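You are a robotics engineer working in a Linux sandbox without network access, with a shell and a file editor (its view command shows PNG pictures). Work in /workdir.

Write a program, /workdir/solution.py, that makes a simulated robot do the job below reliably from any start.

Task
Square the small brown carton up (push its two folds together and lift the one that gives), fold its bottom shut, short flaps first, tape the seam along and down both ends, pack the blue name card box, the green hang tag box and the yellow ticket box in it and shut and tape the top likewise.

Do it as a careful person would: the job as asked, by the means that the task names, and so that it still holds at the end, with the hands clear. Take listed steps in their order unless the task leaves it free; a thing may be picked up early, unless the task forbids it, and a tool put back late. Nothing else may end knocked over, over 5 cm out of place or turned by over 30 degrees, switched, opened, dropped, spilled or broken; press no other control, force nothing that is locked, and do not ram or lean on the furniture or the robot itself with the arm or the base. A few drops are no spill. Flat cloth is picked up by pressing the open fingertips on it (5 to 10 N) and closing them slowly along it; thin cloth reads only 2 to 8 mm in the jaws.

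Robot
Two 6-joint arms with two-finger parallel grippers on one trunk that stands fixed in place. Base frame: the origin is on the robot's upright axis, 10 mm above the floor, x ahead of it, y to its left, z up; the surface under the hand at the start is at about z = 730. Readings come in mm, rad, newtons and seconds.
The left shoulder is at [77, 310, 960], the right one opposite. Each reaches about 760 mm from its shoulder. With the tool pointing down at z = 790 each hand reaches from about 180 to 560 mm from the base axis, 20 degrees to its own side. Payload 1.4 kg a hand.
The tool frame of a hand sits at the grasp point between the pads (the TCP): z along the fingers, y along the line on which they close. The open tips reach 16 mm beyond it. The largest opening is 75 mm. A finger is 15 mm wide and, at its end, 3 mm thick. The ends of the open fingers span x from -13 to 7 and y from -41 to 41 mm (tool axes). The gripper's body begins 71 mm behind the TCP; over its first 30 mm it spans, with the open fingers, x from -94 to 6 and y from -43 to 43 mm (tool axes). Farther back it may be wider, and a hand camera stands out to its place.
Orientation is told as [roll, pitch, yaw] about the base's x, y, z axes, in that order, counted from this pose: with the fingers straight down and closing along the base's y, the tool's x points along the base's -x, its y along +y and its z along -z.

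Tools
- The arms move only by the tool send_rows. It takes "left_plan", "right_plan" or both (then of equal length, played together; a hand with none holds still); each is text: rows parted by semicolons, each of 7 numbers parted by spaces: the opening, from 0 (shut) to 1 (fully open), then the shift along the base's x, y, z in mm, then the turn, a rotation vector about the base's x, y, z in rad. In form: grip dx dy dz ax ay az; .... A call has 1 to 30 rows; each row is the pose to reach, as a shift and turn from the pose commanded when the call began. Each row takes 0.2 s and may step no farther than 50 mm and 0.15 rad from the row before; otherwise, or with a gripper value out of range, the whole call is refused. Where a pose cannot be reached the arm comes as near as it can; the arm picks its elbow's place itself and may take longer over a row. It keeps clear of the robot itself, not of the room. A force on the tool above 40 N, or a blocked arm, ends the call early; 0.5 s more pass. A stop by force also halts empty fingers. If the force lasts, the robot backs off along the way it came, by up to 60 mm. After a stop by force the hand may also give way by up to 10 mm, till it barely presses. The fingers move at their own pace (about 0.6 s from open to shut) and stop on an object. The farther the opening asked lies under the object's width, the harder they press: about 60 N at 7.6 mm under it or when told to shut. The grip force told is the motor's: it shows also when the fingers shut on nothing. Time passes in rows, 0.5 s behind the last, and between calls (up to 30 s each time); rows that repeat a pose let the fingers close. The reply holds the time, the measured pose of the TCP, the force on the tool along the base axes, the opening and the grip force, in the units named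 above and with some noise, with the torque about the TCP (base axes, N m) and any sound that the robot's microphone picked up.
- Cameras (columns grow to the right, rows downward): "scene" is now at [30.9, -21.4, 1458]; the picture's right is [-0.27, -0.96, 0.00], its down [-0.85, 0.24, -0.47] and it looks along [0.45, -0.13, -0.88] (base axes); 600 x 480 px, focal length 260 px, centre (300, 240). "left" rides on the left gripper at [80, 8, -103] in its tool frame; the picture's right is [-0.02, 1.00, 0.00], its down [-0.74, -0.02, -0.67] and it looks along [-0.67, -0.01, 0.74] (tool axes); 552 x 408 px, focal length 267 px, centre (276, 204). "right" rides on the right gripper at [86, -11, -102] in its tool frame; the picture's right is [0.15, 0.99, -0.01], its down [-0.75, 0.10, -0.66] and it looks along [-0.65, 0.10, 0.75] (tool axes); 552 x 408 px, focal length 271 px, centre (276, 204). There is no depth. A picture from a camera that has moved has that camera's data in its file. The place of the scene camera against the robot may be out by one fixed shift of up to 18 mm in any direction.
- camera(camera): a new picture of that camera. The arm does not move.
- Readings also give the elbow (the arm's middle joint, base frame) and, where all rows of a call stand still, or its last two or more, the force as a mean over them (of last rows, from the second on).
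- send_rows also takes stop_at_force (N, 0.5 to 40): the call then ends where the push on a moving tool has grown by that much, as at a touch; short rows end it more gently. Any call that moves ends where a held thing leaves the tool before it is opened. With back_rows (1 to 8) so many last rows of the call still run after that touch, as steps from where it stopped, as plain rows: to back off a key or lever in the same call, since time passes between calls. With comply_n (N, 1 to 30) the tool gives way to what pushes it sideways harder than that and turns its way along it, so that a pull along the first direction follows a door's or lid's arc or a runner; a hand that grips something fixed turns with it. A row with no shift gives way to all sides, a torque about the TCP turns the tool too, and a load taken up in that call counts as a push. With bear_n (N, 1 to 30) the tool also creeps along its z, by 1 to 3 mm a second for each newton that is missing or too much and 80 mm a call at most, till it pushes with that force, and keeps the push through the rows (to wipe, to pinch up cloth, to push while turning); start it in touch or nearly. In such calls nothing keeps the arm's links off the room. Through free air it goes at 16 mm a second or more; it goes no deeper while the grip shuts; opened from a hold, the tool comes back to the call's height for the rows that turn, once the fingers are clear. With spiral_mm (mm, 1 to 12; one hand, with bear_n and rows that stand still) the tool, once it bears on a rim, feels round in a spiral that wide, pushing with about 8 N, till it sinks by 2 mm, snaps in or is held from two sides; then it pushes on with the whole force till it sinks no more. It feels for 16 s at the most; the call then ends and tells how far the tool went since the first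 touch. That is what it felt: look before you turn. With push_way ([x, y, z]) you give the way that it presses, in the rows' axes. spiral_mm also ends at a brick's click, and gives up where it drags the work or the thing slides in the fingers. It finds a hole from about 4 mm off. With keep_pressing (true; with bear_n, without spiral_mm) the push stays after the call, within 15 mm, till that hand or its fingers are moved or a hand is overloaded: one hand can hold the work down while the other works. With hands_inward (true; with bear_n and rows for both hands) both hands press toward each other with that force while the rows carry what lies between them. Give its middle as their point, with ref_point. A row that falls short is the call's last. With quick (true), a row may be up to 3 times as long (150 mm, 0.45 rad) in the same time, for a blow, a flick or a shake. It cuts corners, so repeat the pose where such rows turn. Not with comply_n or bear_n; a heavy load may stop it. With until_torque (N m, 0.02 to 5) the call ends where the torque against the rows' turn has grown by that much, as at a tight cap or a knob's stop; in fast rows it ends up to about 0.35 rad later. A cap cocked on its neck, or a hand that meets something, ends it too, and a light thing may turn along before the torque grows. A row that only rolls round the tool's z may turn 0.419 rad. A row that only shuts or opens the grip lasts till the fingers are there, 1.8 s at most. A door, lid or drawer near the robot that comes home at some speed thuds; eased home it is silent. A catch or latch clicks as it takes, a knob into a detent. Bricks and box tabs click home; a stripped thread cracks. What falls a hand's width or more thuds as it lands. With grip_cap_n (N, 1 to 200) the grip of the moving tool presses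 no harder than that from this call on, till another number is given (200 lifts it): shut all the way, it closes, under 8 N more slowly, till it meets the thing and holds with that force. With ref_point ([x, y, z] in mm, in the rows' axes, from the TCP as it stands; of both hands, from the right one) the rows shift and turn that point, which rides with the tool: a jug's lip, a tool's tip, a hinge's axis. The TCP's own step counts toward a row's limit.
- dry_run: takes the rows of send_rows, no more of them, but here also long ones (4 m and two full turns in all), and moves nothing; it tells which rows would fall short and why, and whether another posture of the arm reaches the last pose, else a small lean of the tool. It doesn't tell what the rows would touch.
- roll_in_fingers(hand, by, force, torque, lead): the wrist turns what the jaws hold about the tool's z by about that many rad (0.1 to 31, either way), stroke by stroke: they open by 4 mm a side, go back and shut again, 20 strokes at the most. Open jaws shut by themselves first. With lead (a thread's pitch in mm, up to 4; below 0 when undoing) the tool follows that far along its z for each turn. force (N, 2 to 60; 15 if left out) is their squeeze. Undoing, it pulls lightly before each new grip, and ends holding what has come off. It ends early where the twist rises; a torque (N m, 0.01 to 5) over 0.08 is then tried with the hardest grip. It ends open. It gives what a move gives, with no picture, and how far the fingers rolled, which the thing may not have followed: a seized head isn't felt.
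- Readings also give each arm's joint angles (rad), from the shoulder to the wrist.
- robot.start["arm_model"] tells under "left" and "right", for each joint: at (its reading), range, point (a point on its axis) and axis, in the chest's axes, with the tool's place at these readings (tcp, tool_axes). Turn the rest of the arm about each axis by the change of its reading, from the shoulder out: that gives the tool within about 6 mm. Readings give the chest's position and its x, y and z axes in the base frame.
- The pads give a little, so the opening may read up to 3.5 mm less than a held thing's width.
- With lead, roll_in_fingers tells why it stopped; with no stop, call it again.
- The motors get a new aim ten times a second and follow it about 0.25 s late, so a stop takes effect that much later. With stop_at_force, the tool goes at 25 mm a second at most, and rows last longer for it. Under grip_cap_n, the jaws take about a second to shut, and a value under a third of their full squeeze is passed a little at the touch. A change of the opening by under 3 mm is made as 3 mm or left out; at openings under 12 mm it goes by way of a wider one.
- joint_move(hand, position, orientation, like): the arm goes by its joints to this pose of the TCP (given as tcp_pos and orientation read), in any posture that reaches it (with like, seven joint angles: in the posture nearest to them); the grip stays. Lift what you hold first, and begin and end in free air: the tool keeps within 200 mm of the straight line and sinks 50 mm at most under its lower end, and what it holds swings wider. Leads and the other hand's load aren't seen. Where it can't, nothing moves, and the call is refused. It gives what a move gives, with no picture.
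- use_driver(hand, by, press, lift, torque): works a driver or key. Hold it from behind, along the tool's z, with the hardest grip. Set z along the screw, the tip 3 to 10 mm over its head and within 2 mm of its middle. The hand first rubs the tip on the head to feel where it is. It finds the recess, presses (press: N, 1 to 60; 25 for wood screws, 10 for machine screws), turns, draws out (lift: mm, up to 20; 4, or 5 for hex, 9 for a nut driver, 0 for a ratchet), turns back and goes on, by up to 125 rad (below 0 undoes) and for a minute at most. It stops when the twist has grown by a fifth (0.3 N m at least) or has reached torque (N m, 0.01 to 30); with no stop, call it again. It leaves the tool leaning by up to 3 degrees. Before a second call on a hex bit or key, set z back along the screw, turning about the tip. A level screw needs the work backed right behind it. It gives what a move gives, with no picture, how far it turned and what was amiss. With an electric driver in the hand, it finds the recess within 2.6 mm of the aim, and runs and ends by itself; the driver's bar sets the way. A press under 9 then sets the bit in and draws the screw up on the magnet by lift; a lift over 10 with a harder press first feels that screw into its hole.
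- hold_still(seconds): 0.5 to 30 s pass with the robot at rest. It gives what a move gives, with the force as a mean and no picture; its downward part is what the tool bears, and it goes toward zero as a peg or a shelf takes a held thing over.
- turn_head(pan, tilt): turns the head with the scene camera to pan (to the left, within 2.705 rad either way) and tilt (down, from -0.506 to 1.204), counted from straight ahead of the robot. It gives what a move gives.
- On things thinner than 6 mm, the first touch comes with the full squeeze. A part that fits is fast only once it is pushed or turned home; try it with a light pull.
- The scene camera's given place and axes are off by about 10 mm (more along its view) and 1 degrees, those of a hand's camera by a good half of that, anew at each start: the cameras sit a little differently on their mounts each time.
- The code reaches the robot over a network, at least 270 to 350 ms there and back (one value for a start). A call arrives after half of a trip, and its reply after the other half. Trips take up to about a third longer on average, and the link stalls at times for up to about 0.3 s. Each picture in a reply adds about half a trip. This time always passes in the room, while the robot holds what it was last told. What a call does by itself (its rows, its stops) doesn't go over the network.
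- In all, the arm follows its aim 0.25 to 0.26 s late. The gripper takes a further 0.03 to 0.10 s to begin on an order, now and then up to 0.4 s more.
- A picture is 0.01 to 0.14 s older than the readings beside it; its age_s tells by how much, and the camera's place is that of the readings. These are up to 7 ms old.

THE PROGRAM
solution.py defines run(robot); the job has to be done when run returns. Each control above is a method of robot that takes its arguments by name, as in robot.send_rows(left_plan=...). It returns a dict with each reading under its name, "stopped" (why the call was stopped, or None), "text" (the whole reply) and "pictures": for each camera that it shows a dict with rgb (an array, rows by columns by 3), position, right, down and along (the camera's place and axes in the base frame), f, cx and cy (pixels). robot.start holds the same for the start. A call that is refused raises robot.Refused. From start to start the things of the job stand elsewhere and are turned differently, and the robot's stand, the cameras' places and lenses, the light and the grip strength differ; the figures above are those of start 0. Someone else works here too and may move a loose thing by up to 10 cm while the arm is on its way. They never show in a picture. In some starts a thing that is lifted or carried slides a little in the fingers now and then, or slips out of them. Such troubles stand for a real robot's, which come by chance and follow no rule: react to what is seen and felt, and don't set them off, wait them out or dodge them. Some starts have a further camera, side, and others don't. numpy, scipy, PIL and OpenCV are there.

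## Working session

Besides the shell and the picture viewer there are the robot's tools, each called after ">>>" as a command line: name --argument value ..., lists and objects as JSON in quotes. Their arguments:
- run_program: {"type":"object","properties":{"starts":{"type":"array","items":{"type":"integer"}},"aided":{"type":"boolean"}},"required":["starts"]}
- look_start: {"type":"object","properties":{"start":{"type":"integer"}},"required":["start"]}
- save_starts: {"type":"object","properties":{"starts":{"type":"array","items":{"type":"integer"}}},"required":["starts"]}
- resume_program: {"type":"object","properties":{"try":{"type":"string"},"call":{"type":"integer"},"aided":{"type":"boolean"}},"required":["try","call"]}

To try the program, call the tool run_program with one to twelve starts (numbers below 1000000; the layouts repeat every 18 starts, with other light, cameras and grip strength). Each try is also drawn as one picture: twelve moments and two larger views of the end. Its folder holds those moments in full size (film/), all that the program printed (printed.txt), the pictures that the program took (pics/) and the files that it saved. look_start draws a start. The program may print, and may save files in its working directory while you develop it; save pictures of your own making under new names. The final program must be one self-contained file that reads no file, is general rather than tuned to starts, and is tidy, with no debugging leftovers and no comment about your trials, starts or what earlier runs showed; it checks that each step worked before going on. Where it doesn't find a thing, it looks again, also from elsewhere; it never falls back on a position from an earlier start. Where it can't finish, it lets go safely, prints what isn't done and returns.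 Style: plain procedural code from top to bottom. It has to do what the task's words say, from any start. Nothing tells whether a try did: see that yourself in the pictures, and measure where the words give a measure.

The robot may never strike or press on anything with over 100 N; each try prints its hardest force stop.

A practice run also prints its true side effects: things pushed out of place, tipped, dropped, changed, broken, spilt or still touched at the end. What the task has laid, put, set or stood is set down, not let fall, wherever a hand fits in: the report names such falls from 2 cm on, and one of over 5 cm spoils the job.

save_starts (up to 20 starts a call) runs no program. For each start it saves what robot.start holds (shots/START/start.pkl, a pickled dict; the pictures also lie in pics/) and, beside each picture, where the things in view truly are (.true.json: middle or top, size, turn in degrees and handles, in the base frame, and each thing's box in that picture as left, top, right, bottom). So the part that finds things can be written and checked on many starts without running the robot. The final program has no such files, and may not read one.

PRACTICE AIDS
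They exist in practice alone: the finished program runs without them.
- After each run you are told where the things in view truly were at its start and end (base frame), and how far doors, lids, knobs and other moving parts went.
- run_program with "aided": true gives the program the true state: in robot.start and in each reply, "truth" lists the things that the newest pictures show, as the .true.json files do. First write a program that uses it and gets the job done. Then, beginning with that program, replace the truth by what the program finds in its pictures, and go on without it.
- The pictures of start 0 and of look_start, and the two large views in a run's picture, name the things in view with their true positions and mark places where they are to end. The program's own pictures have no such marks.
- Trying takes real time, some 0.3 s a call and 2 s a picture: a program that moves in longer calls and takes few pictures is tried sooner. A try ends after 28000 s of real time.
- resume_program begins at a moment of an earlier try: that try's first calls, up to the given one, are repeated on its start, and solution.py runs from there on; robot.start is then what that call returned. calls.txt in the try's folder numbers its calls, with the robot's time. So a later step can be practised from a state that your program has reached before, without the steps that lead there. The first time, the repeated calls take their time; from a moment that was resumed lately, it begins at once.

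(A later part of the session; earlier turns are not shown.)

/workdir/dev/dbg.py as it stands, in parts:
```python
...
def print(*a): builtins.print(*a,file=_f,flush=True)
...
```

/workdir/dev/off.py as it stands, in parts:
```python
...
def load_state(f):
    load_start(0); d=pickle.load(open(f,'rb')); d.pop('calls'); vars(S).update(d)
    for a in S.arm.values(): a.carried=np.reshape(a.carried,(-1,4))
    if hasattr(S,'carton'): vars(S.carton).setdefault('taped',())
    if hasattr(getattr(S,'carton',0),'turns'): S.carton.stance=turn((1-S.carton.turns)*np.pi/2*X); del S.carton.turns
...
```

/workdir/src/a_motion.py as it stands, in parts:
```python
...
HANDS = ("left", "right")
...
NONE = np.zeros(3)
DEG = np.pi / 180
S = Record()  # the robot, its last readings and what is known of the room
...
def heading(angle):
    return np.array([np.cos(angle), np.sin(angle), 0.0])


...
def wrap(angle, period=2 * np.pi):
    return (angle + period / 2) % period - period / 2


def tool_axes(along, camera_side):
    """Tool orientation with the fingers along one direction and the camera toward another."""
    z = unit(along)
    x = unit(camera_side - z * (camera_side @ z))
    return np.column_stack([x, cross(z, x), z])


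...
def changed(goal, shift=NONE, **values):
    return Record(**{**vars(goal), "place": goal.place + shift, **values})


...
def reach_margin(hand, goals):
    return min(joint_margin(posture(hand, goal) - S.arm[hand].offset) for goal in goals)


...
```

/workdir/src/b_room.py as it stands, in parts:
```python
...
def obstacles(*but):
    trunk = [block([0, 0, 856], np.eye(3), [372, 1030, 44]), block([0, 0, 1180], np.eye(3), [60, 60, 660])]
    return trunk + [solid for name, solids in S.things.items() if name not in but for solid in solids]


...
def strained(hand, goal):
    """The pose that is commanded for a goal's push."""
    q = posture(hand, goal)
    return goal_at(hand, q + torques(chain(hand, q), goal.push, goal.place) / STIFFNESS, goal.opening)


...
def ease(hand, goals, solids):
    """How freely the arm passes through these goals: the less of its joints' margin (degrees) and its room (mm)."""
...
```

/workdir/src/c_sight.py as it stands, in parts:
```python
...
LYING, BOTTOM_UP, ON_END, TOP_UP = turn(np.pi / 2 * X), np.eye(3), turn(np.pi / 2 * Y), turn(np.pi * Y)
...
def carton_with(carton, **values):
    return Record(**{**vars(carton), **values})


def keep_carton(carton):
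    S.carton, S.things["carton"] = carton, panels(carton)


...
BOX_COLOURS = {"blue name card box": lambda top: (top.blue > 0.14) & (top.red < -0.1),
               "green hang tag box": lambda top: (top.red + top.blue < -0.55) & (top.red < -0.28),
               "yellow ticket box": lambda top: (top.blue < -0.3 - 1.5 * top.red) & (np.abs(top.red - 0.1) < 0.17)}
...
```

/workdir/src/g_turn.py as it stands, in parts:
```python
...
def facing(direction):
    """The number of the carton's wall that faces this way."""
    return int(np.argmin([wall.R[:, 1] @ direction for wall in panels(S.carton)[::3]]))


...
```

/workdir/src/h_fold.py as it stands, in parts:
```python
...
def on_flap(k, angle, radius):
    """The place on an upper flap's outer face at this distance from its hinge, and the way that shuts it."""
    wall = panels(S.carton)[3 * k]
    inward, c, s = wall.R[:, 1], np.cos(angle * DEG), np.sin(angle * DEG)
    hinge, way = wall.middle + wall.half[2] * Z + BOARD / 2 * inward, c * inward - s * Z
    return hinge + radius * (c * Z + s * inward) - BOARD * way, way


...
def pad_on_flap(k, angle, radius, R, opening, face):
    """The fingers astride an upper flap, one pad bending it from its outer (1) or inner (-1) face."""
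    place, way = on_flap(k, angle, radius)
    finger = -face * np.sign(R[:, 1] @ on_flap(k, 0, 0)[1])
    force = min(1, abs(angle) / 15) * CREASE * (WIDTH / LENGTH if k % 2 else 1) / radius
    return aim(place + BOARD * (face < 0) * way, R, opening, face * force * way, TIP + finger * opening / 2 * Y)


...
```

```bash
cd /workdir && cat src/g_*.py src/i_*.py src/j_*.py src/k_*.py src/m_*.py
```

```text
# ---------------------------------------------------------------- standing the carton up and turning it over

FLAP_GRIP = 25


def facing(direction):
    """The number of the carton's wall that faces this way."""
    return int(np.argmin([wall.R[:, 1] @ direction for wall in panels(S.carton)[::3]]))


def with_flaps(carton, end, ks, angle):
    flaps = carton.flaps.copy()
    flaps[end, ks] = angle * DEG
    return carton_with(carton, flaps=flaps)


def stands_at(spot, within=1.0):
    return (np.linalg.norm(S.carton.place - spot.place) < 22 * within
            and abs(wrap(S.carton.yaw - spot.yaw, np.pi)) < 7 * DEG * within)


def pinch(flap, inward, slant):
    """A hand holding a flap by its faces, the fingers slanting along it."""
    out, inward = flap.R[:, 2], inward * flap.R[:, 0]
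    return aim(flap.middle + 14 * out - 15 * inward + 4 * Z,
               tool_axes(np.sin(slant * DEG) * inward - np.cos(slant * DEG) * out, -inward), point=NONE)


def ways_to_carry(spot, stance, tips):
    """Each way to stand the carton at the spot by one flap: the hand, the carton's stages and the hand's goals."""
    carton, end = S.carton, BOTTOM if stance[2, 2] > 0 else TOP
    tipping = turn_vector(stance @ carton.stance.T)
    least = wrap(spot.yaw - carton.yaw - np.pi / 4, np.pi) + np.pi / 4
    hands = HANDS[::-1] if np.allclose(carton.stance, LYING) else HANDS
    far_first = sorted((0, 2), key=lambda k: panels(carton)[3 * k].R[:, 1] @ [1, 0.5, 0])
    for swing, hand, k in product((least, least - np.pi), hands, [facing(Z)] if tips else far_first):
        stages = [with_flaps(carton_with(carton, place=carton.place + part * (spot.place - carton.place),
                                         yaw=carton.yaw + part * swing, stance=turn(part * tipping) @ carton.stance),
                             end, k, tips * np.interp(part, [0, 0.4, 1], [-24, 0, 6])) for part in np.linspace(0, 1, 9)]
        flaps = [panels(stage)[3 * k + 1 + end] for stage in stages]
        inward = np.sign(flaps[0].R[:, 0] @ [0.5, -SIDE[hand], 0])
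        for way, slant in product((inward, -inward), (35, 25, 15, 45)):
            path = [pinch(flap, way, slant) for flap in flaps]
            before = changed(path[0], (48 if slant < 40 else 60) * flaps[0].R[:, 2] - 14 * tips * Z, opening=50 + 25 * tips)
            yield hand, stages, [before, *path]


def carry_carton(spot, stance):
    """Takes the carton by a flap and stands it at the spot with that flap up."""
    carton, solids = S.carton, obstacles("carton")
    tips = not np.allclose(carton.stance, stance)
    hand, stages, (before, *path) = max(ways_to_carry(spot, stance, tips),
                                        key=lambda way: min(12, ease(way[0], way[2], solids)))
    travel(**{hand: before})
    settle(hand, within=3)
    move(10, **{hand: changed(path[0], -14 * tips * Z, opening=before.opening)})
    move(options=dict(grip_cap_n=FLAP_GRIP),
         **{hand: [changed(path[0], -down * tips * Z) for down in (12, 9, 6, 3, 0, 0, 0)]})
    carried = (move(20 if tips else 12, **{hand: [changed(goal, (25 if tips else 6) * Z) for goal in path[1:]]})
               and move(8, **{hand: changed(path[-1], -4 * Z)}))
    if not tips:
        settle(hand, within=5)
    loose = changed(S.arm[hand].goal, opening=50)
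    move(15, **{hand: [loose] * 3 + [changed(loose, 60 * (Z if carried else -loose.R[:, 2]))]})
    guesses = [carton_with(carton, place=stage.place, yaw=stage.yaw, stance=landed)
               for stage in (stages[-1:] if carried else stages[::-4]) for landed in (stance, carton.stance)[:1 + tips]]
    keep_carton(guesses[0])
    locate_carton([*guesses, carton], shear=0.15 if np.allclose(carton.stance, LYING) else 0.04)


def cradling(hand, spot, first, part, up=0, gap=0, force=0):
    """A hand pressing on a long wall of the carton at this spot, when it has been tipped by a part of a right angle."""
    ahead, angle = heading((1 - part) * wrap(spot.yaw, np.pi)), (first + 90 * part) * DEG
    inward, toe = SIDE[hand] * cross(ahead, Z), np.cos(angle) * ahead - np.sin(angle) * Z
    return aim(spot.place + (S.table + FLAP + LONG_HALF + up) * Z - (WIDTH / 2 + BOARD + gap) * inward,
               tool_axes(inward + 0.33 * toe, toe), 50 * (hand == "right"), force * (inward + 0.06 * Z))


def tipping_margin(spot, first):
    return min(reach_margin(hand, [cradling(hand, spot, first, part, gap=30) for part in (0, 1)]) for hand in HANDS)


def tip_on_end():
    """The hands take the carton by its long walls and stand it on its far end. Three points of touch keep it from swinging."""
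    carton, end = S.carton, carton_with(S.carton, yaw=0.0, stance=ON_END)
    first = max(range(25, 51, 5), key=partial(tipping_margin, carton))

    def go(step, *stages):
        move(step, **{hand: [cradling(hand, carton, first, *stage) for stage in stages] for hand in HANDS})

    travel(**{hand: cradling(hand, carton, first, 0, 20, 30, 0) for hand in HANDS})
    go(10, (0, 0, 14, 0))
    settle(*HANDS, within=3)
    go(4, (0, 0, 0, 0), (0, 0, 0, 9))
    go(10, (0, 15, 0, 9), (0.15, 35, 0, 9), (0.3, 52, 0, 9))
    go(10, (0.5, 54, 0, 9), (0.7, 46, 0, 9), (0.85, 32, 0, 9), (1, 15, 0, 9))
    go(5, (1, -6, 0, 9), (1, -6, 0, 0), (1, 0, 30, 0))
    keep_carton(end)
    locate_carton([end, carton, carton_with(end, stance=TOP_UP)], shear=0.03)


def bring_carton(spot, stance):
    """Gets the carton, however it stands now, to stand at the spot with the wanted end up."""
    for attempt in range(8):
        if np.allclose(S.carton.stance, stance) and stands_at(spot, 1 + attempt / 8):
            return
        if S.carton.stance[2, 2] * stance[2, 2] > -0.5:
            carry_carton(spot, stance)
        elif np.allclose(stance, BOTTOM_UP):
            break
        elif stands_at(S.taping[BOTTOM], 2):
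            tip_on_end()
        else:
            raise Failed("the carton stands where it cannot be turned over")
    raise Failed("the carton does not come to stand as it should")

# ---------------------------------------------------------------- handling the tape gun

GUN_WEIGHT, GUN_MIDDLE = 4.5, np.array([15.0, -8, 0])
GUN_BALLS = np.array([*([x, -17, 0, 16] for x in range(-140, -20, 25)), [100, -35, 0, 32], [135, -45, 0, 28],
                      *(np.r_[ROLL + 27 * heading(k * np.pi / 3), 32] for k in range(6))])
# Grips on the handle: how far along it, the fingers' tilt toward the roll, and the camera's side.
TAPING_GRIP = (-52, 12, 1)
CARRYING_GRIPS = [(-72, tilt, -1) for tilt in (10, 22, 34, 44)] + [TAPING_GRIP]


def gun_grasp(values, grip):
    (place, R), (along, tilt, side) = gun_lying(values), grip
    return aim(place + R @ [along, HANDLE.middle[1], -2],
               tool_axes(np.sin(tilt * DEG) * R[:, 0] - np.cos(tilt * DEG) * Z, side * R[:, 0]), 60, point=-6 * X)


def gun_in_hand(grip):
    """The roller's place and the gun's axes in the tool's frame."""
    grasp, (place, R) = gun_grasp(NONE, grip), gun_lying(NONE)
    return Record(grip=grip, roller=grasp.point + (place + ROLLER - grasp.place) @ grasp.R, axes=grasp.R.T @ R)


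def grip_margin(values, grip):
    grasp = gun_grasp(values, grip)
    return reach_margin("right", [grasp, changed(grasp, 70 * Z)]) / DEG


def holds_gun():
    return 15 < S.now["right_width"] < 28 and len(S.arm["right"].carried) > 0


def pick_gun(grip):
    """Lifts the gun and tells whether the hand has it."""
    travel(right=changed(gun_grasp(S.gun, grip), 70 * Z))
    if not still_there("tape gun"):
        return False
    grasp = gun_grasp(S.gun, grip)
    move(10, right=changed(grasp, 45 * Z))
    settle("right", within=2)
    move(10, right=grasp)
    settle("right", within=2)
    move(options=dict(grip_cap_n=200), right=[changed(grasp, opening=0)] * 5)
    del S.things["tape gun"]
    place, R = gun_lying(S.gun)
    take_up("right", GUN_WEIGHT, place + R @ GUN_MIDDLE, place + GUN_BALLS[:, :3] @ R.T, GUN_BALLS[:, 3])
    S.held, S.gun_moved = gun_in_hand(grip), True
    move(12, right=changed(grasp, 70 * Z, opening=0))
    if not holds_gun():
        drop_grip("right")
    return holds_gun()


def put_gun(values):
    """Lays the gun down, and tells whether it stayed in the hand till then."""
    put = changed(gun_grasp(values, S.held.grip), opening=0)
    travel(22, right=changed(put, 60 * Z))
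    settle("right", within=3)
    held = holds_gun() and (move(8, right=put) or holds_gun())
    let_go("right")
    put = S.arm["right"].goal
    move(12, right=[put] + [changed(put, up * Z, opening=60) for up in (0, 0, 0, 70)])
    keep_gun(values)
    return held


def ready_place():
    """A place and turn, near the gun's own, in which it can be taken for taping."""
    solids = obstacles("tape gun") + [floor_area(S.folding.place, S.folding.yaw, -300, 300, -140, 140)]
    grip = max(CARRYING_GRIPS, key=lambda grip: min(10, grip_margin(S.gun, grip)))

    def score(values):
        place, R = gun_lying(values)
        shape = np.c_[place + GUN_BALLS[:, :3] @ R.T, GUN_BALLS[:, 3]]
        room = [grip_margin(values, TAPING_GRIP) - 14, grip_margin(values, grip) - 12, gap_to(shape, solids) - 30,
                inland(shape[2:]).min() - 35]
        return 10 * np.minimum(room, 0).sum() - np.linalg.norm((values - S.gun) * [1, 1, 120])

    return best_by_trial(score, [250, -700, -2.6], [600, -330, 1.8])


def shift_gun(values):
    grip = max(CARRYING_GRIPS, key=lambda grip: min(10, grip_margin(S.gun, grip), grip_margin(values, grip)))
    return pick_gun(grip) and put_gun(values)


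def take_gun():
    """Takes the gun for taping; where it lies the wrong way for that, it is first turned on the table."""
    for attempt in range(7):
        look_over("tape gun")
        S.gun_home = S.gun_home if S.gun_moved else S.gun
        if grip_margin(S.gun, TAPING_GRIP) < 5:
            shift_gun(ready_place())
        elif pick_gun(TAPING_GRIP):
            return
    raise Failed("the tape gun cannot be picked up")


def put_gun_back():
    for attempt in range(5):
        look_over("tape gun")
        if np.linalg.norm((S.gun - S.gun_home)[:2]) < 18 and abs(wrap(S.gun[2] - S.gun_home[2])) < 9 * DEG:
            return park(*HANDS)
        shift_gun(S.gun_home)
    raise Failed("the tape gun is not back in its place")


def roller_at(place, way, pitch, push=NONE):
    """The gun's roller at this place, the handle leading along the way and raised by pitch."""
    x = -np.cos(pitch * DEG) * way - np.sin(pitch * DEG) * Z
    z = cross(Z, way)
    return aim(place, np.column_stack([x, cross(z, x), z]) @ S.held.axes.T, 0, push, S.held.roller)


# ---------------------------------------------------------------- taping

# The roller's track is measured from the seam's middle: along the top, round the stepped edge and down the end wall.
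EDGE_RADIUS = 6.5
TRACK_RADIUS = EDGE_RADIUS + ROLLER_RADIUS
TOP_END = LENGTH / 2 + BOARD - EDGE_RADIUS
END = TOP_END + np.pi / 2 * TRACK_RADIUS - EDGE_RADIUS  # END + d lies d below the top
ROLLING_FORCE = 6.5
ROLLER_GIVE = 0.8  # mm for each N by which the pressed roller reads deeper than it is
SEAM_HEIGHT = 165, 98  # over the table, with the bottom up and with the top up


def on_track(track, force=0.0, gap=0.0, steeper=0):
    top, way = S.seam.top, S.seam.way
    angle = np.clip((abs(track) - TOP_END) / TRACK_RADIUS, 0, np.pi / 2)
    out = np.cos(angle) * Z + np.sign(track) * np.sin(angle) * way
    core = top + np.clip(track, -TOP_END, TOP_END) * way - max(EDGE_RADIUS, abs(track) - END) * Z
    pitch = np.interp(track, [-END - 30, -END, -45, TOP_END, END + 30, END + 57], [83, 72, 70, 38, 38, 43])
    return roller_at(core + (TRACK_RADIUS + gap - ROLLER_GIVE * force) * out, way, pitch + steeper, -force * out)


def roll(*tracks, force=ROLLING_FORCE, gap=0.0):
    """Gives what was heard on the way: tape rips off the roll as it is laid, and snaps where a strip ends."""
    S.heard = ""
    for track in tracks:
        move(6, right=on_track(track, force, gap))
        settle("right", within=2.5, rounds=2)
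    if not holds_gun():
        raise Failed("the tape gun has slipped out of the hand")
    return S.heard


def press_on(track):
    """Sets the roller on the carton and gives what was heard. The touch tells where the face is."""
    heard = roll(track, force=0, gap=5)
    for force in (2, ROLLING_FORCE):
        heard += roll(track, force=force)
        goal = S.arm["right"].goal
        S.seam.top = S.seam.top + goal.push * ((where("right", goal.point) - goal.place) @ goal.push) / force ** 2
    return heard


def hop(start, end):
    """Pressing, the soft arm would shoot over an edge. So the roller goes round it free."""
    S.heard = ""
    tracks = np.linspace(start, end, 2 + int(abs(end - start) / 8))[1:]
    move(6, right=[on_track(start)] + [on_track(track, gap=8) for track in tracks])
    return S.heard


def land(start, end):
    """Takes the strip round an edge, and tells whether it goes on there unbroken."""
    heard = hop(start, end) + press_on(end)
    for more in (0, 3, 6, 9):
        if "rip" not in heard:
            heard += roll(end + more, force=ROLLING_FORCE + 1)
    return "rip" in heard and "snap" not in heard


def roller_depth():
    return S.seam.top[2] - where("right", S.held.roller)[2]


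def up_far_end(force):
    """Begins a strip halfway down the far end, and creeps up till it is heard to lie to the edge. Gives the track there."""
    heard, begun, rips = press_on(-END - 54), None, 0
    for track in -END - np.arange(50, 9, -3.5):
        heard += roll(track, force=force)
        if "snap" in heard or "rip" in heard and begun is None:
            begun, rips = roller_depth(), 0
        rips += heard.split("snap")[-1].count("rip")
        if "rip" in heard and roller_depth() < 35 and (rips > 2 or begun - roller_depth() > 15):
            break
        heard = ""
    return track


def creep(tracks):
    """Rolls on till more tape is heard to be laid, and gives the track there."""
    return next((track for track in tracks if "rip" in roll(track)), tracks[-1])


def steadying(gun_goals):
    """The left fingertips on the taped seam, clear of the right arm as it goes through its goals."""
    right_arm = np.vstack([laden_at("right", goal) for goal in gun_goals])
    solids = obstacles("carton")

    def goal(v):
        return aim(S.seam.top + v[0] * S.seam.way, chain("left", [-0.5, 0, np.pi / 2, *v[1:]])[1], 20)

    def score(v):
        goals = [goal(v), changed(goal(v), 40 * Z)]
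        shape = np.vstack([shape_at("left", g)[:-2] for g in goals])
        return min(gap_between(shape, right_arm), gap_to(shape[:28], solids), 4 * reach_margin("left", goals) / DEG,
                   -800 * goals[0].R[2, 2] - 740)

    return goal(best_by_trial(score, [-40, 0.6, -0.9, -2], [10, 2, 0.9, 2]))


def cut_tape(track):
    """Tilts the gun till its blade meets the wall."""
    S.heard = ""
    for steeper in range(6, 31, 4):
        move(6, right=on_track(track, 6, 0.45 * max(0, steeper - 8), steeper))
        if "snap" in S.heard:
            move(8, right=[changed(S.arm["right"].goal, push=NONE), on_track(track, gap=25, steeper=steeper)])
            return
    raise Failed("the tape is not cut")


def tape_far_end():
    travel(22, right=on_track(-TOP_END - 5, gap=35, steeper=-6))
    roll(-END, -END - 54, force=0, gap=10)
    for force in ROLLING_FORCE + np.array([0, 0.8, 1.5]):
        if land(up_far_end(force), -90):
            return
        hop(-90, -END - 54)
    raise Failed("the tape does not stick on the far end")


def tape_top(*tracks):
    for force in ROLLING_FORCE + np.array([0, 1.5, 3]):
        heard = roll(*tracks[1:], force=force)
        if "rip" in heard and "snap" not in heard:
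            return
        hop(tracks[-1], tracks[0])
        press_on(tracks[0])
    raise Failed("the tape does not stick on the seam")


def tape_near_end():
    for attempt in range(3):
        if land(creep(np.arange(87, 108, 3.5)), END + 29):
            roll(END + 34)
            return cut_tape(creep(END + np.arange(39, 58, 3.5)))
        hop(END + 29, 70)
        press_on(70)
        roll(86)
    raise Failed("the tape does not stick on the near end")


def tape_seam():
    """Rolls the gun up the far end, along the seam and down the near end, while the left hand holds the flaps."""
    holding, way = changed(S.arm["left"].goal, push=NONE), -heading(wrap(S.carton.yaw, np.pi))
    S.seam = Record(top=S.carton.place + (S.table + SEAM_HEIGHT[upper_end()] - 1) * Z, way=way)
    tape_far_end()
    tape_top(-90, -62, -41)
    move(12, left=[holding, changed(holding, 20 * Z + 10 * way), changed(holding, 35 * Z + 20 * way + 150 * cross(way, Z))])
    park("left")
    tape_top(-41, -10, 20, 50, 72)
    steady = steadying([on_track(track) for track in np.linspace(72, END + 57, 4)])
    travel(left=changed(steady, 40 * Z))
    settle("left", within=3)
    move(6, left=[steady, changed(steady, push=-HOLDING_FORCE * Z)])
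    roll(82)
    tape_near_end()
    move(15, right=on_track(END - 8, gap=50, steeper=20))
    move(12, left=[steady, changed(steady, 60 * Z)])
    park("left")
    keep_carton(carton_with(S.carton, taped=(*S.carton.taped, upper_end()), shear=np.pi / 2))


def shut_and_tape():
    take_gun()
    hold_long_flaps()
    tape_seam()
    put_gun(S.gun)
    locate_carton([S.carton])

# ---------------------------------------------------------------- packing

# Two boxes lie lengthwise along the long walls and the third across them, all in the middle: so the short flaps
# can still be folded past level.
FLOOR = 2 * BOARD


def way_in(number, foot):
    """The goals by which a box, with its foot at this point of the tool, goes from above the carton to its place."""
    ahead = heading(wrap(S.carton.yaw + np.pi / 2, np.pi))
    wall = (WIDTH - S.now["left_width"]) / 2
    if number == 2:
        stops = [(-12, up, 0) for up in (195, 140, 100, BOX_SIZE[2] + 20, BOX_SIZE[2] - 2)]
    else:
        stops = [(side * aside, up, side * tilt) for side in [(1, -1)[number]]
                 for aside, up, tilt in ((0, 195, 0), (0, 140, 0), (0, 100, 0), (wall, 50, 14), (wall, 4, 14))]
    goals, body = [], np.array([0, 0, -90.0])
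    for aside, up, tilt in stops:
        R = tool_axes(np.sin(tilt * DEG) * ahead - np.cos(tilt * DEG) * Z, -ahead if number == 2 else cross(Z, ahead))
        place = S.carton.place + aside * ahead + (S.table + FLOOR + up) * Z + R @ (body - foot)
        swung = [aim(place + R_ @ (foot - body), R_, point=foot)
                 for swing in range(0, 1 + int(up / 6), 3) for R_ in [turn(-swing * DEG * ahead) @ R]]
        goals.append(max(swung, key=lambda goal: min(5 * DEG, reach_margin("left", [goal]))))
    return goals


def pack_box(number, name):
    box, point = look_over(name), np.array([-22.0 * (number == 2), 0, 31])
    plan = easiest("left", ([aim(np.r_[box.middle[:2], S.table + up], tool_axes(-Z, side * box.R[:, 0]), OPEN, point=point)
                             for up in (70, 0)] for side in (1, -1)), name)
    if ease("left", plan, obstacles(name)) < 4:
        return move_box(name)
    if not take_box(name, plan[1]):
        return False
    foot = S.arm["left"].load[1] * [1, 0, 1] + box.half[2] * Z
    over, *inside, put = way_in(number, foot)
    travel(25, left=over)
    if not holds_box():
        drop_grip("left")
        return True
    settle("left", within=2)
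    move(10, left=inside)
    settle("left", within=1.5)
    move(6, left=put)
    let_go("left")
    opening = S.now["left_width"] + 9
    move(8, left=[put] + [changed(goal, opening=opening) for goal in (put, put, put, *inside[::-1], over)])
    return True


def seen_inside(views, name):
    mouth = block(S.carton.place + (S.table + 160) * Z, turn(S.carton.yaw * Z), [LENGTH - 20, WIDTH - 20, 0])
    return max(np.vdot(silhouette(view, [mouth]), BOX_COLOURS[name](colours(view.rgb))) for view in views) > 150


def pack(name):
    for attempt in range(9):
        if pack_box(list(BOX_COLOURS).index(name), name) and seen_inside(inspect_carton("left"), name):
            return
    raise Failed(f"the {name} does not get into the carton")

# ---------------------------------------------------------------- choosing where to work

USUAL_TAPING = np.array([435, 45, -4 * DEG, 0])


def choose_taping_place(height):
    """Where the carton stands end on, so that the gun gets round it and the left hand onto its flaps."""
    S.held = gun_in_hand(TAPING_GRIP)
    trunk, leaflet = obstacles(*S.things), S.things["leaflet"]

    def score(values):
        place, yaw, swivel = np.r_[values[:2], 0], values[2], values[3]
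        S.seam = Record(top=place + (S.table + height) * Z, way=-heading(yaw))
        track = [on_track(t, gap=8) for t in (-END - 52, -END - 30, -END, END + 30)] + [on_track(END + 57, steeper=6)]
        gun = [np.c_[g.place + (GUN_BALLS[:, :3] - ROLLER) @ (g.R @ S.held.axes).T, GUN_BALLS[:, 3]] for g in track]
        right_arm = [shape_at("right", goal) for goal in track]
        holding = strained("left", fork(S.seam.top, yaw, swivel, 38, HOLDING_FORCE))
        left_arm = shape_at("left", holding)
        reaching = np.vstack(gun + [shape[:-8] for shape in right_arm])
        folding = [reach_margin(hand, [creasing(S.seam.top + 50 * Z - 108 * inward, inward, 0)])
                   for hand in HANDS for inward in [heading(yaw - SIDE[hand] * np.pi / 2)]]
        tipping = max(tipping_margin(Record(place=place, yaw=yaw), first) for first in (30, 45)) if height > 100 else 1
        room = np.array([min(folding) / DEG + 3, tipping / DEG + 9, reach_margin("right", track) / DEG, reach_margin("left", [holding]) / DEG,
                         gap_to(reaching, trunk), gap_to(left_arm[:-8], trunk), gap_to(reaching, leaflet) / 2,
                         gap_between(left_arm, np.vstack(right_arm[:3])) - 22, 30 - swivel / DEG / 2,
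                         inland(rim(floor_area(place, yaw, -114, 114, -20, 20))).min() / 2 + 6])
        return -np.linalg.norm(np.minimum(room - 15, 0)) - np.linalg.norm((values - USUAL_TAPING) * [0.03, 0.03, 8, 6])

    x, y, yaw, swivel = best_by_trial(score, [390, -120, -0.55, 0], [490, 110, 0.1, 0.6])
    return Record(place=np.array([x, y, 0]), yaw=yaw, swivel=swivel)

# ---------------------------------------------------------------- the job

def stand_up():
    bring_carton(S.folding, BOTTOM_UP)


def turn_over():
    bring_carton(S.folding, TOP_UP)
    inspect_carton("left")


STEPS = [("finding the things", survey),
         ("making room", make_room),
         ("laying the flat carton ready", slide_flat_carton),
         ("squaring the carton up", square_up),
         ("standing it bottom up", stand_up),
         ("folding the short bottom flaps", fold_short_flaps),
         ("folding the long bottom flaps", crease_long_flaps),
         ("taping the bottom", shut_and_tape),
         ("turning the carton over", turn_over),
         *((f"packing the {name}", partial(pack, name)) for name in BOX_COLOURS),
         ("folding the short top flaps", fold_short_flaps),
         ("folding the long top flaps", crease_long_flaps),
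         ("taping the top", shut_and_tape),
         ("putting the tape gun back", put_gun_back)]
```

```bash
cd /workdir && cat dev/dbg.py dev/b.sh dev/o.sh dev/show.sh dev/ed.py dev/e37.py dev/full.py
```

```text
# ---- debug layer (development only)
import builtins, pickle, copy, sys, time as _time
np.set_printoptions(precision=2,suppress=True,linewidth=200)
_f=open('out.txt','w'); VERB=[0]; CALLS=[0]
def print(*a): builtins.print(*a,file=_f,flush=True)
def I(v): return '['+' '.join('%.0f'%x for x in np.ravel(v))+']'
class Spy:
    def __init__(s,r): s.r=r; s.start=r.start; s.Refused=r.Refused; s.truth=r.start.get('truth')
    def __getattr__(s,n):
        def f(**k):
            try: o=getattr(s.r,n)(**k)
            except s.Refused as e: print('REFUSED',n,e); raise
            finally: CALLS[0]+=1
            s.truth=o.get('truth',s.truth)
            if n=='joint_move': print('RELAX',CALLS[0],k['hand'],caller())
            return o
        return f
def caller():
    f=sys._getframe(2); o=[]
    while f and len(o)<2:
        if f.f_code.co_name not in('move','play','<module>','g','<genexpr>','relax','go'): o.append(f.f_code.co_name)
        f=f.f_back
    return '<'.join(o)
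def things():
    T=S.robot.truth; return (T['things'] if isinstance(T,dict) else T) or []
def truth(name):
    for t in things():
        if t['name']==name: return t
def pic(c): return S.robot.camera(camera=c)['pictures'][c]
def state():
    o=[]
    for t in things():
        n=t['name']
        if 'now' in t and 'carton' in n:
            if abs(t['now'])>1.5 and n[-4:]=='flap' and not (abs(t['now']-90)<1.5 and 'bottom' in n and S.carton.taped): o.append(''.join(w[0] for w in n.split()[3:5])+'=%.0f'%t['now'])
            elif n.endswith('back wall'): o.append('sh=%.0f'%(180-t['now']))
            elif n.endswith('left wall'): o.append('sh=%.0f'%t['now'])
        elif n=='small brown carton': o.append('C%s y%.0f t%.0f'%(I(t['centre']),t['yaw'],t['tilt']))
    return ' '.join(sorted(set(o)))
def angles(tag='',*cams):
    for c in cams if S.robot.truth else (): pic(c)
    print('##',CALLS[0],tag,state())
def hook(name,after=None,before=None):
    f=globals()[name]
    def g(*a,**k):
        if before: before(*a,**k)
        r=f(*a,**k)
        if after: after(r,*a,**k)
        return r
    globals()[name]=g
def _(ok,paths,**o):
    ex=[l for l in S.last_text.split('\n') if not l.startswith(('left_','right_','time_s','chest','head','left joints','right joints')) and 'stops so far' not in l and l.strip('heard: ip,')]
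    if not ok or ex: print('NOTE',CALLS[0],caller(),ex)
    for h,p in paths.items():
        g=p[-1]; m=[np.minimum(q-LOW,HIGH-q) for q in (posture(h,x)-S.arm[h].offset for x in p)]; m=np.min(m,0)
        if m.min()<0.01: print('LIMIT',CALLS[0],caller(),h,I(m/DEG))
        if VERB[0]: print('  ',CALLS[0],h[0],I(g.place),'err',(where(h,g.point)-g.place).round(1),'F',I(felt(h)))
hook('play',_)
def save(tag):
    pickle.dump({k:v for k,v in vars(S).items() if k not in('robot',)}|{'calls':CALLS[0]},open('state_%s.pkl'%tag,'wb'))
def restore(robot,blob):
    import base64,zlib
    d=pickle.loads(zlib.decompress(base64.b64decode(blob))); CALLS[0]=d.pop('calls'); vars(S).update(d); S.robot=robot; S.heard=""
    vars(S).setdefault('gun_moved',False); [vars(a).setdefault('unsure',False) for a in S.arm.values()]
    if isinstance(getattr(S,'taping',0),Record): S.taping.swivel=0; S.taping=[S.taping,choose_taping_place(98)]
def steps(first=None,last=99):
    for i,(n,f) in list(enumerate(STEPS))[getattr(S,'step',0) if first is None else first:last+1]:
        S.step=i; save('%02d'%i); print('STEP',i,n,'call',CALLS[0],'t',S.now['time_s'],'cpu %.0f'%_time.process_time()); f()
    S.step=i+1; save('%02d'%S.step); print('DONE','call',CALLS[0],'t',S.now['time_s'])
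def run(robot):
    import traceback
    robot=Spy(robot); _s=robot.send_rows
    def send_rows(**k): o=_s(**k); S.last_text=o['text']; return o
    robot.send_rows=send_rows
    try:
        if 'BLOB' in globals(): restore(robot,BLOB)
        else: wake(robot)
        main(robot)
    except Exception as e:
        print('FAILED',CALLS[0],repr(e),'<'.join('%s:%d'%(x.name,x.lineno) for x in traceback.extract_tb(e.__traceback__)[::-1] if x.name!='g')); save('crash')
        for c in ('scene','left','right'): pic(c)
        angles('crash '+' '.join(LINE))
_easiest=easiest
def easiest(hand,plans,*t):
    plans=list(plans); p=_easiest(hand,plans,*t); e=ease(hand,p,obstacles(*t))
    if e<8: print('   easiest',caller(),hand,'%.0f'%e)
    return p
def snap(tag,v,c):
    im=cv2.resize(v.rgb.astype(np.uint8),None,fx=2,fy=2,interpolation=cv2.INTER_CUBIC)
    for s in panels(c):
        for p in project(v,corners(s)): cv2.circle(im,tuple(np.round(p*2+.5).astype(int)),1,(255,0,0),-1)
    x,y=(2*project(v,c.place+(S.table+100)*Z)).astype(int)
    cv2.imwrite('see_%03d_%s.png'%(CALLS[0],tag),im[max(0,y-170):y+170,max(0,x-220):x+220,::-1])
SEEN={}
hook('look',lambda v,n: SEEN.__setitem__(n,v))
def stance_name(c): return [n for n in ('LYING','BOTTOM_UP','ON_END','TOP_UP') if np.allclose(globals()[n],c.stance)]
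def _(c,*a,**k):
    print('SEE',CALLS[0],*stance_name(c),I(c.place[:2]),'yaw %.0f sh %.0f'%(c.yaw/DEG,c.shear/DEG),'%.2f'%refit_carton([SEEN['scene']],c,radii=(2,))[1],'|',state()); snap('c',SEEN['scene'],c)
hook('locate_carton',_)
hook('inspect_carton',lambda v,h: print('INSPECT',I(S.carton.place[:2]),I(carton_values(S.carton)[2:]/DEG),'|',state(),inside()))
def inside():
    c=truth('small brown carton inside')
    if not c: return ''
    a=heading(wrap(c['yaw']*DEG+np.pi/2,np.pi)); A=np.c_[a,cross(Z,a),Z]; o=np.array(c.get('centre',c.get('top')))
    return ' '.join('%s%s y%.0f t%.0f'%(n[0],I((t['centre']-o)@A),wrap(t['yaw']-c['yaw'],180),t['tilt']) for n in BOX_COLOURS for t in [truth(n)] if t and n not in S.things)
SHARE=[0]
hook('fit',lambda r,*a,**k: SHARE.__setitem__(0,r[1]))
def _(ok,v,n,rough):
    t=truth(n); k=S.things.get(n); p,y=(S.gun[:2],S.gun[2]) if ok and n=='tape gun' else (k[0].middle[:2],bearing(k[0].R[:,0])) if ok else (rough[:2],rough[2])
    t=t or truth('red '+n)
    if v.name!='scene' or not ok: print('  meas',CALLS[0],v.name[0],n.split()[0],'ok' if ok else 'NO','%.2f'%SHARE[0],I(p),'%.0f'%(y/DEG),*(['off',I(p-t['centre'][:2]),'%.0f'%wrap(y/DEG-t['yaw'],180),'t%.0f'%t['tilt']] if t else []))
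hook('measure',_)
hook('calibrate',lambda r,*a: print('CAL %.2f'%r,'table %.1f'%S.table,*[I(S.arm[h].offset/DEG*10)+I(S.arm[h].shift) for h in HANDS]))
hook('choose_taping_place',lambda s,h: print('T',I(s.place[:2]),I([s.yaw/DEG,s.swivel/DEG])))
hook('drag_box',before=lambda n,s: print('DRAG',CALLS[0],n,I(S.things[n][0].middle[:2]),I(s.middle[:2])))
hook('take_box',lambda r,n,g: print('TAKE',CALLS[0],n.split()[0],r,S.now['left_width']))
hook('pick_gun',lambda r,g: (print('GUN',CALLS[0],g,S.now['right_width']),save('gun%d'%S.step)))
hook('seen_inside',lambda r,v,n: print('INSIDE',n,r))
for _n in ('search','spread_long_flaps','tip_on_end','raise_fold','carry_carton'): hook(_n,before=lambda *a,n=_n: print(n.upper(),CALLS[0]))
def _(r,paths,**k): angles('pushed %s %s'%(r,' '.join(I(where(h,S.arm[h].goal.point)-S.arm[h].goal.place)+I(felt(h)) for h in paths)),'scene')
hook('push_through',_)
hook('hold_long_flaps',lambda r: save('held%d'%S.step))
def felt(hand):
    """force that the tip exerts, from joint deflection (friction not removed)"""
    q=read_joints(hand); L=chain(hand,q); tau=(joints_for(hand,*S.arm[hand].command)-q)*STIFFNESS; p=L[0]+L[1]@S.arm[hand].goal.point
    J=np.array([torques(L,e,p) for e in np.eye(3)]).T; w=1/((FRICTION+LOAD_FRICTION*np.abs(own_weight(L)))*STIFFNESS)
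    return np.linalg.lstsq(J*w[:,None],tau*w,rcond=None)[0]
def gun_slip():
    t=truth('red tape gun'); p,R=true_pose('right')
    return I((t['centre']-(p+R@(S.held.roller-S.held.axes@ROLLER)))) if t else ''
LINE=[]
def rep(tag):
    A=np.column_stack([S.seam.way,cross(Z,S.seam.way),Z]); o=S.carton.place+(S.table+SEAM_HEIGHT[upper_end()])*Z
    LINE.append(tag+','.join('%.0f'%x for x in ((where('right',S.held.roller)-o)@A)[::2])+S.heard.replace('heard: ','').replace(', ','').replace('rip','R').replace('snap','S'))
def flush(tag): print('  '+tag,CALLS[0],' '.join(LINE),'|',state(),gun_slip()); LINE.clear()
hook('roll',lambda r,*t,**k: k.get('force',6)>0 and rep('f' if k.get('force',6)<3 else ''))
hook('cut_tape',lambda r,t: flush('cut'))
hook('land',lambda r,*a: flush('land %s'%r)); hook('tape_top',lambda r,*a: flush('top'))
hook('shut_and_tape',lambda r: S.robot.truth and ends()); STEPS=[(n,globals().get(getattr(f,'__name__',''),f)) for n,f in STEPS]
def ends():
    c=S.carton; u=heading(wrap(c.yaw,np.pi)); h=165 if upper_end()==BOTTOM else 98; ims=[]
    for sgn in (1,-1):
        t=c.place+sgn*113*u+(S.table+h-20)*Z; solids=obstacles(); oa=laden_at('right')
        def goal(v): 
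            R=chain('left',[-0.5,0,np.pi/2,*v[:3]])[1]; d=unit(R@S.camera['left'].axes@[v[3],v[4],1]); return aim(t-v[5]*d,R,OPEN,point=S.camera['left'].place),d
        def score(v):
            g,d=goal(v); q=posture('left',g); return min(0,joint_margin(q)-0.1)*10+min(0,clearance('left',q,OPEN,solids,oa)-25)/10-sgn*d@u+min(0,-d[2]-0.5)*2
        v=best_by_trial(score,[0,-1.4,-2,-.8,-.6,130],[2.6,1.4,2,.8,-.1,260]); g,d=goal(v); print(d,score(v))
        travel(left=goal_at('left',posture('left',g),OPEN)); w=look('left'); side=cross(Z,u)
        for o,a,n in ((t+20*Z-sgn*125*u,sgn*u,125),(t+20*Z,-Z,100)):
            A,B=np.meshgrid(np.arange(0,n,.4),np.arange(-60,60,.4)); im=sample(w.rgb,project(w,o+A[...,None]*a+B[...,None]*side)); ims.append(im*170/np.percentile(im,95))
    cv2.imwrite('ends_%d.png'%CALLS[0],np.clip(np.hstack([ims[1][:,::-1],ims[0][:,::-1],ims[2],ims[3]]),0,255).astype(np.uint8)[...,::-1]); park('left')
#!/bin/bash
# usage: b.sh eN [state.pkl]  -> solution.py (experiment build)
cd /workdir
cat src/[a-y]_*.py dev/dbg.py > solution.py
if [ -n "$2" ]; then python3 -c "
import zlib,base64,pickle
b=open('$2','rb').read(); print('BLOB=',base64.b64encode(zlib.compress(b)))
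import sys; sys.stderr.write('resume at call %d\n'%pickle.loads(b)['calls'])" >> solution.py; fi
cat dev/$1.py >> solution.py
python3 -m py_compile solution.py && rm -rf __pycache__
#!/bin/bash
# prints out.txt of all tries of the last run (or run number $1)
n=${1:-$(ls -d /workdir/runs/* | tail -1 | sed 's/.*\/\([0-9]*\)_.*/\1/')}
for d in /workdir/runs/${n}*; do echo "== $(basename $d)"; grep -E "${G:-.}" $d/out.txt | tail -${T:-200} | cut -c1-${W:-200}; done
#!/bin/bash
# usage: show.sh cols scale [glob] [skip] ; montage of the last run's pictures -> dev/m1.png
d=${RUN:-$(ls -d /workdir/runs/* | tail -1)}
python3 -c "
import sys,glob; sys.path.insert(0,'/workdir/dev')
from mont import mont
import os; os.system('rm -f /workdir/dev/m1.png'); mont(sorted(glob.glob('$d/pics/${3:-*}.png'))[${4:-3:}],'/workdir/dev/m1.png',$1,$2,${CROP:-(50,40,550,380)})"
import os
os.chdir('/workdir')
def P(f): return f if '/' in f else [os.path.join('src',x) for x in os.listdir('src') if x.startswith(f+'_')][0]
def sub(f,a,b,n=1):
    f=P(f); s=open(f).read(); assert s.count(a)>=1,(f,a); assert n==0 or s.count(a)==1,('many',f,a); open(f,'w').write(s.replace(a,b))
def cut(f,a,b,new=''):
    f=P(f); s=open(f).read(); i=s.index(a); j=s.index(b,i+1) if b else len(s); open(f,'w').write(s[:i]+new+s[j:])
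def fn(f,name,new):
    """replace a whole top-level function"""
    import re
    f=P(f); s=open(f).read(); i=s.index('\ndef %s('%name)+1; m=re.search(r'\n\n\n',s[i:]); j=i+m.start()+1 if m else len(s)
    open(f,'w').write(s[:i]+new.strip('\n')+'\n'+s[j:] if new else s[:i]+s[j+2:])
def main(robot):
    def _(r,paths,**k):
        if 'push_through' in caller(): angles(' '.join(I(where(h,S.arm[h].goal.point)-S.arm[h].goal.place)+I(felt(h)) for h in paths),'scene')
    hook('play',_); steps(6,8)
def main(robot): steps()
```

```bash
cd /workdir && cat dev/off.py && cat dev/s15.py && ls runs | tail -15 && G='^T ' dev/o.sh 068
```

```text
"""offline helper: loads src parts into one namespace"""
import glob,pickle,json,sys
for f in sorted(glob.glob('/workdir/src/[a-y]_*.py')): exec(compile(open(f).read(),f,'exec'))
np.set_printoptions(precision=2,suppress=True,linewidth=200)
class Fake:
    def __init__(s,st): s.start=st
    def camera(s,camera): return s.start
def load_start(i):
    st=pickle.load(open(f'/workdir/shots/{i}/start.pkl','rb')); wake(Fake(st)); learn_cameras(); S.table=740; S.things={}
    T={}
    for f in glob.glob(f'/workdir/shots/{i}/pics/*.true.json'):
        for t in json.load(open(f))['things']: T[t['name']]=t
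    return T
def tile(ims,cols,out='/workdir/dev/m1.png',scale=1):
    ims=[cv2.resize(np.clip(i,0,255).astype(np.uint8),None,fx=scale,fy=scale,interpolation=cv2.INTER_AREA if scale<1 else cv2.INTER_CUBIC) for i in ims]
    ims=[i if i.ndim==3 else np.dstack([i]*3) for i in ims]
    h=max(i.shape[0] for i in ims); w=max(i.shape[1] for i in ims); M=np.zeros((h*((len(ims)+cols-1)//cols),w*cols,3),np.uint8)
    for k,i in enumerate(ims): M[k//cols*h:k//cols*h+i.shape[0],k%cols*w:k%cols*w+i.shape[1]]=i
    cv2.imwrite(out,M[...,::-1])
def draw(im,v,solids,col=(255,0,0),k=1):
    for s in solids:
        cv2.polylines(im,[cv2.convexHull(np.round(((project(v,corners(s))+0.5)*k-0.5)*16).astype(np.int32))],True,col,1,cv2.LINE_AA,4)
def load_views(d):
    load_start(0); V,T,S.camera=pickle.load(open(d+'/views.pkl','rb'))
    for _,v in V: v.rgb=v.rgb.astype(np.float32)
    return V,T
def load_state(f):
    load_start(0); d=pickle.load(open(f,'rb')); d.pop('calls'); vars(S).update(d)
    for a in S.arm.values(): a.carried=np.reshape(a.carried,(-1,4))
    if hasattr(S,'carton'): vars(S.carton).setdefault('taped',())
    if hasattr(getattr(S,'carton',0),'turns'): S.carton.stance=turn((1-S.carton.turns)*np.pi/2*X); del S.carton.turns
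def load_pic(f,name='scene',joints=None):
    j=json.load(open(f[:-4]+'.json')); j['rgb']=cv2.imread(f)[...,::-1]; return j
def view_of(f,name='scene'):
    p=load_pic(f); S.robot=Fake({'pictures':{name:p}}); v=look(name); v.arms=[np.zeros((1,4))]; return v
def hand_view(f):
    name='left' if 'left' in f else 'right'; p=load_pic(f); c=S.camera[name]; R=picture_axes(p)@c.axes.T; t=np.array(p['position'])-R@c.place
    v=view_of(f,name); v.joints=joints_for(name,t,R); return located(v)
def rectified(v,o,a,b,ra,rb,k=3):
    A,B=np.meshgrid(np.arange(*ra,1/k),np.arange(*rb,1/k)); im=np.clip(sample(v.rgb,project(v,o+A[...,None]*a+B[...,None]*b)),0,255).astype(np.uint8).copy()
    for x in range(int(np.ceil(ra[0]/10))*10,ra[1],10):
        u=int((x-ra[0])*k); cv2.line(im,(u,0),(u,8),(255,255,255))
        if x%20==0: cv2.putText(im,str(x),(u-10,20),0,0.35,(255,255,255))
    return im
exec(open('dev/off.py').read())
from multiprocessing import Pool
def true_leaflet(T):
    t=T['leaflet']; R=turn((t['yaw']+90)*DEG*Z); foot=np.r_[t['centre'][:2],S.table]-R[:,0]*t['size'][1]/2; slant=R@turn(LEAFLET_LEAN*Y)
    S.things["leaflet"] = [block(foot + slant @ [10, 0, 145], slant, [30, 440, 290]), block(foot + R @ [145, 0, 130], R, [100, 440, 260])]
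def job(i):
    T=load_start(i)
    if 'leaflet' not in T: return [i]
    S.table=T['leaflet']['foot_top_z'][0]
    try: find_table(look('scene'))
    except Failed as e: pass
    true_leaflet(T); o=[i]
    _exp=np.exp
    for h in (165,98):
        s=choose_taping_place(h)
        o+=[s.place[:2].round(),round(s.yaw/DEG),round(s.swivel/DEG),ROOM[0]]
    L=S.things['leaflet'][0]
    return o+['edge',MAP[np.argmax(S.inland[:,315]>0),0,0],'leaf',(L.middle+L.R@[-10,210,-145])[:2].round()]
ROOM=[0]
_b=best_by_trial
def best_by_trial(score,lo,hi):
    v=_b(score,lo,hi); import sys
    def tr(f,e,a):
        if f.f_code.co_name=='score' and e=='return': ROOM[0]=np.minimum(f.f_locals['room'],99).astype(int)
    sys.setprofile(tr); score(v); sys.setprofile(None); return v
import time; t=time.time()
with Pool() as P:
    for r in P.map(job,range(18)): print(*r)
print(time.time()-t)
061_start22
062_start22
063_start22
064_start22
065_start22
066_start22
067_start22
068_start36
068_start37
068_start38
068_start39
068_start41
068_start44
069_start44
070_start39
== 068_start36
T [441 24] [-5 6]
T [444 70] [-1 24]
== 068_start37
T [468 -11] [-9 6]
T [446 50] [-7 1]
== 068_start38
T [396 51] [6 2]
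T [445 80] [-2 18]
== 068_start39
T [438 14] [-7 11]
T [457 45] [-7 6]
== 068_start41
T [433 25] [-7 6]
T [448 47] [-6 3]
== 068_start44
T [394 -47] [-8 22]
T [402 -67] [-23 19]
```

```bash
cd /workdir && cat > dev/t20.py <<'EOF'
exec(open('dev/off.py').read())
def bending(k, slant, camera, along=0, most=42):
    inward = on_flap(k, 0, 0)[1]
    ahead = heading(wrap(S.carton.yaw, np.pi))
    goals=[]
    for angle, lean, opening in ((0,0,40),(0,0,0),(14,14,0),(28,28,0),(most,most,0),(52,34,12),(62,20,24),(72,5,34),(80,-5,34),(86,-10,34)):
        out = np.cos(lean*DEG)*Z+np.sin(lean*DEG)*inward
        R = tool_axes(np.sin(slant*DEG)*ahead-np.cos(slant*DEG)*out, camera*ahead)
        goals.append(changed(pad_on_flap(k, angle, 45, R, opening, 1), along*ahead, push=-12*Z+3*inward))
    goals[0]=changed(goals[0],45*Z,push=NONE)
    return goals
for n in (36,37,38,39,41,44):
    load_state(f'runs/068_start{n}/state_04.pkl')
    for e,st in ((0,BOTTOM_UP),(1,TOP_UP)):
        sp=S.taping[e]; fl=np.zeros((2,4)); fl[e,1::2]=88*DEG
        if e: fl[0]=90*DEG
        keep_carton(carton_with(S.carton,place=sp.place,yaw=sp.yaw,stance=st,shear=np.pi/2,flaps=fl))
        so=obstacles('carton',*BOX_COLOURS); o=[]
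        for side in (1,-1):
            k=facing(side*Y)
            for hand in HANDS:
                r=sorted([(round(min(ease(hand,g,so),reach_margin(hand,[strained(hand,x) for x in g])/DEG)),s,c) for s in (0,15,25,35,45) for c in (-1,1) for g in [bending(k,s,c)]],reverse=True)
                o.append('%s%s %s'%('LR'[side<0],hand[0],r[:2]))
        print(n,e,*o)
EOF
python3 dev/t20.py
```

```text
36 0 Ll [(33, 45, -1), (18, 35, -1)] Lr [(13, 45, -1), (-4, 35, -1)] Rl [(38, 45, -1), (20, 35, -1)] Rr [(5, 45, -1), (-17, 35, 1)]
36 1 Ll [(37, 35, -1), (33, 45, -1)] Lr [(13, 45, -1), (-4, 35, -1)] Rl [(46, 35, -1), (38, 45, -1)] Rr [(3, 45, -1), (-17, 35, 1)]
37 0 Ll [(32, 45, -1), (7, 35, -1)] Lr [(15, 45, -1), (0, 35, -1)] Rl [(23, 45, -1), (3, 35, -1)] Rr [(9, 45, -1), (-16, 35, 1)]
37 1 Ll [(37, 35, -1), (34, 45, -1)] Lr [(12, 45, -1), (-1, 35, -1)] Rl [(47, 35, -1), (41, 45, -1)] Rr [(-7, 45, -1), (-9, 35, 1)]
38 0 Ll [(23, 45, -1), (7, 35, -1)] Lr [(23, 45, -1), (7, 35, -1)] Rl [(36, 45, -1), (28, 35, -1)] Rr [(19, 45, -1), (-9, 35, -1)]
38 1 Ll [(37, 35, -1), (33, 45, -1)] Lr [(5, 45, -1), (-5, 25, 1)] Rl [(44, 35, -1), (37, 25, -1)] Rr [(-10, 45, -1), (-13, 35, 1)]
39 0 Ll [(30, 45, -1), (21, 35, -1)] Lr [(12, 45, -1), (-4, 25, 1)] Rl [(41, 45, -1), (22, 35, -1)] Rr [(1, 45, -1), (-12, 35, 1)]
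39 1 Ll [(35, 35, -1), (32, 45, -1)] Lr [(9, 45, -1), (-3, 25, 1)] Rl [(46, 35, -1), (41, 45, -1)] Rr [(-5, 45, -1), (-11, 35, 1)]
41 0 Ll [(31, 45, -1), (23, 35, -1)] Lr [(7, 45, -1), (-7, 35, 1)] Rl [(45, 45, -1), (27, 35, -1)] Rr [(-14, 45, -1), (-14, 35, 1)]
41 1 Ll [(35, 35, -1), (32, 45, -1)] Lr [(9, 45, -1), (-7, 35, -1)] Rl [(47, 35, -1), (40, 45, -1)] Rr [(-8, 45, -1), (-15, 35, 1)]
44 0 Ll [(22, 45, -1), (-3, 35, -1)] Lr [(32, 45, -1), (22, 35, -1)] Rl [(25, 45, -1), (9, 35, -1)] Rr [(14, 45, -1), (-2, 35, -1)]
44 1 Ll [(34, 45, -1), (31, 35, -1)] Lr [(33, 45, -1), (26, 35, -1)] Rl [(51, 45, -1), (31, 35, -1)] Rr [(7, 45, 1), (2, 45, -1)]
```

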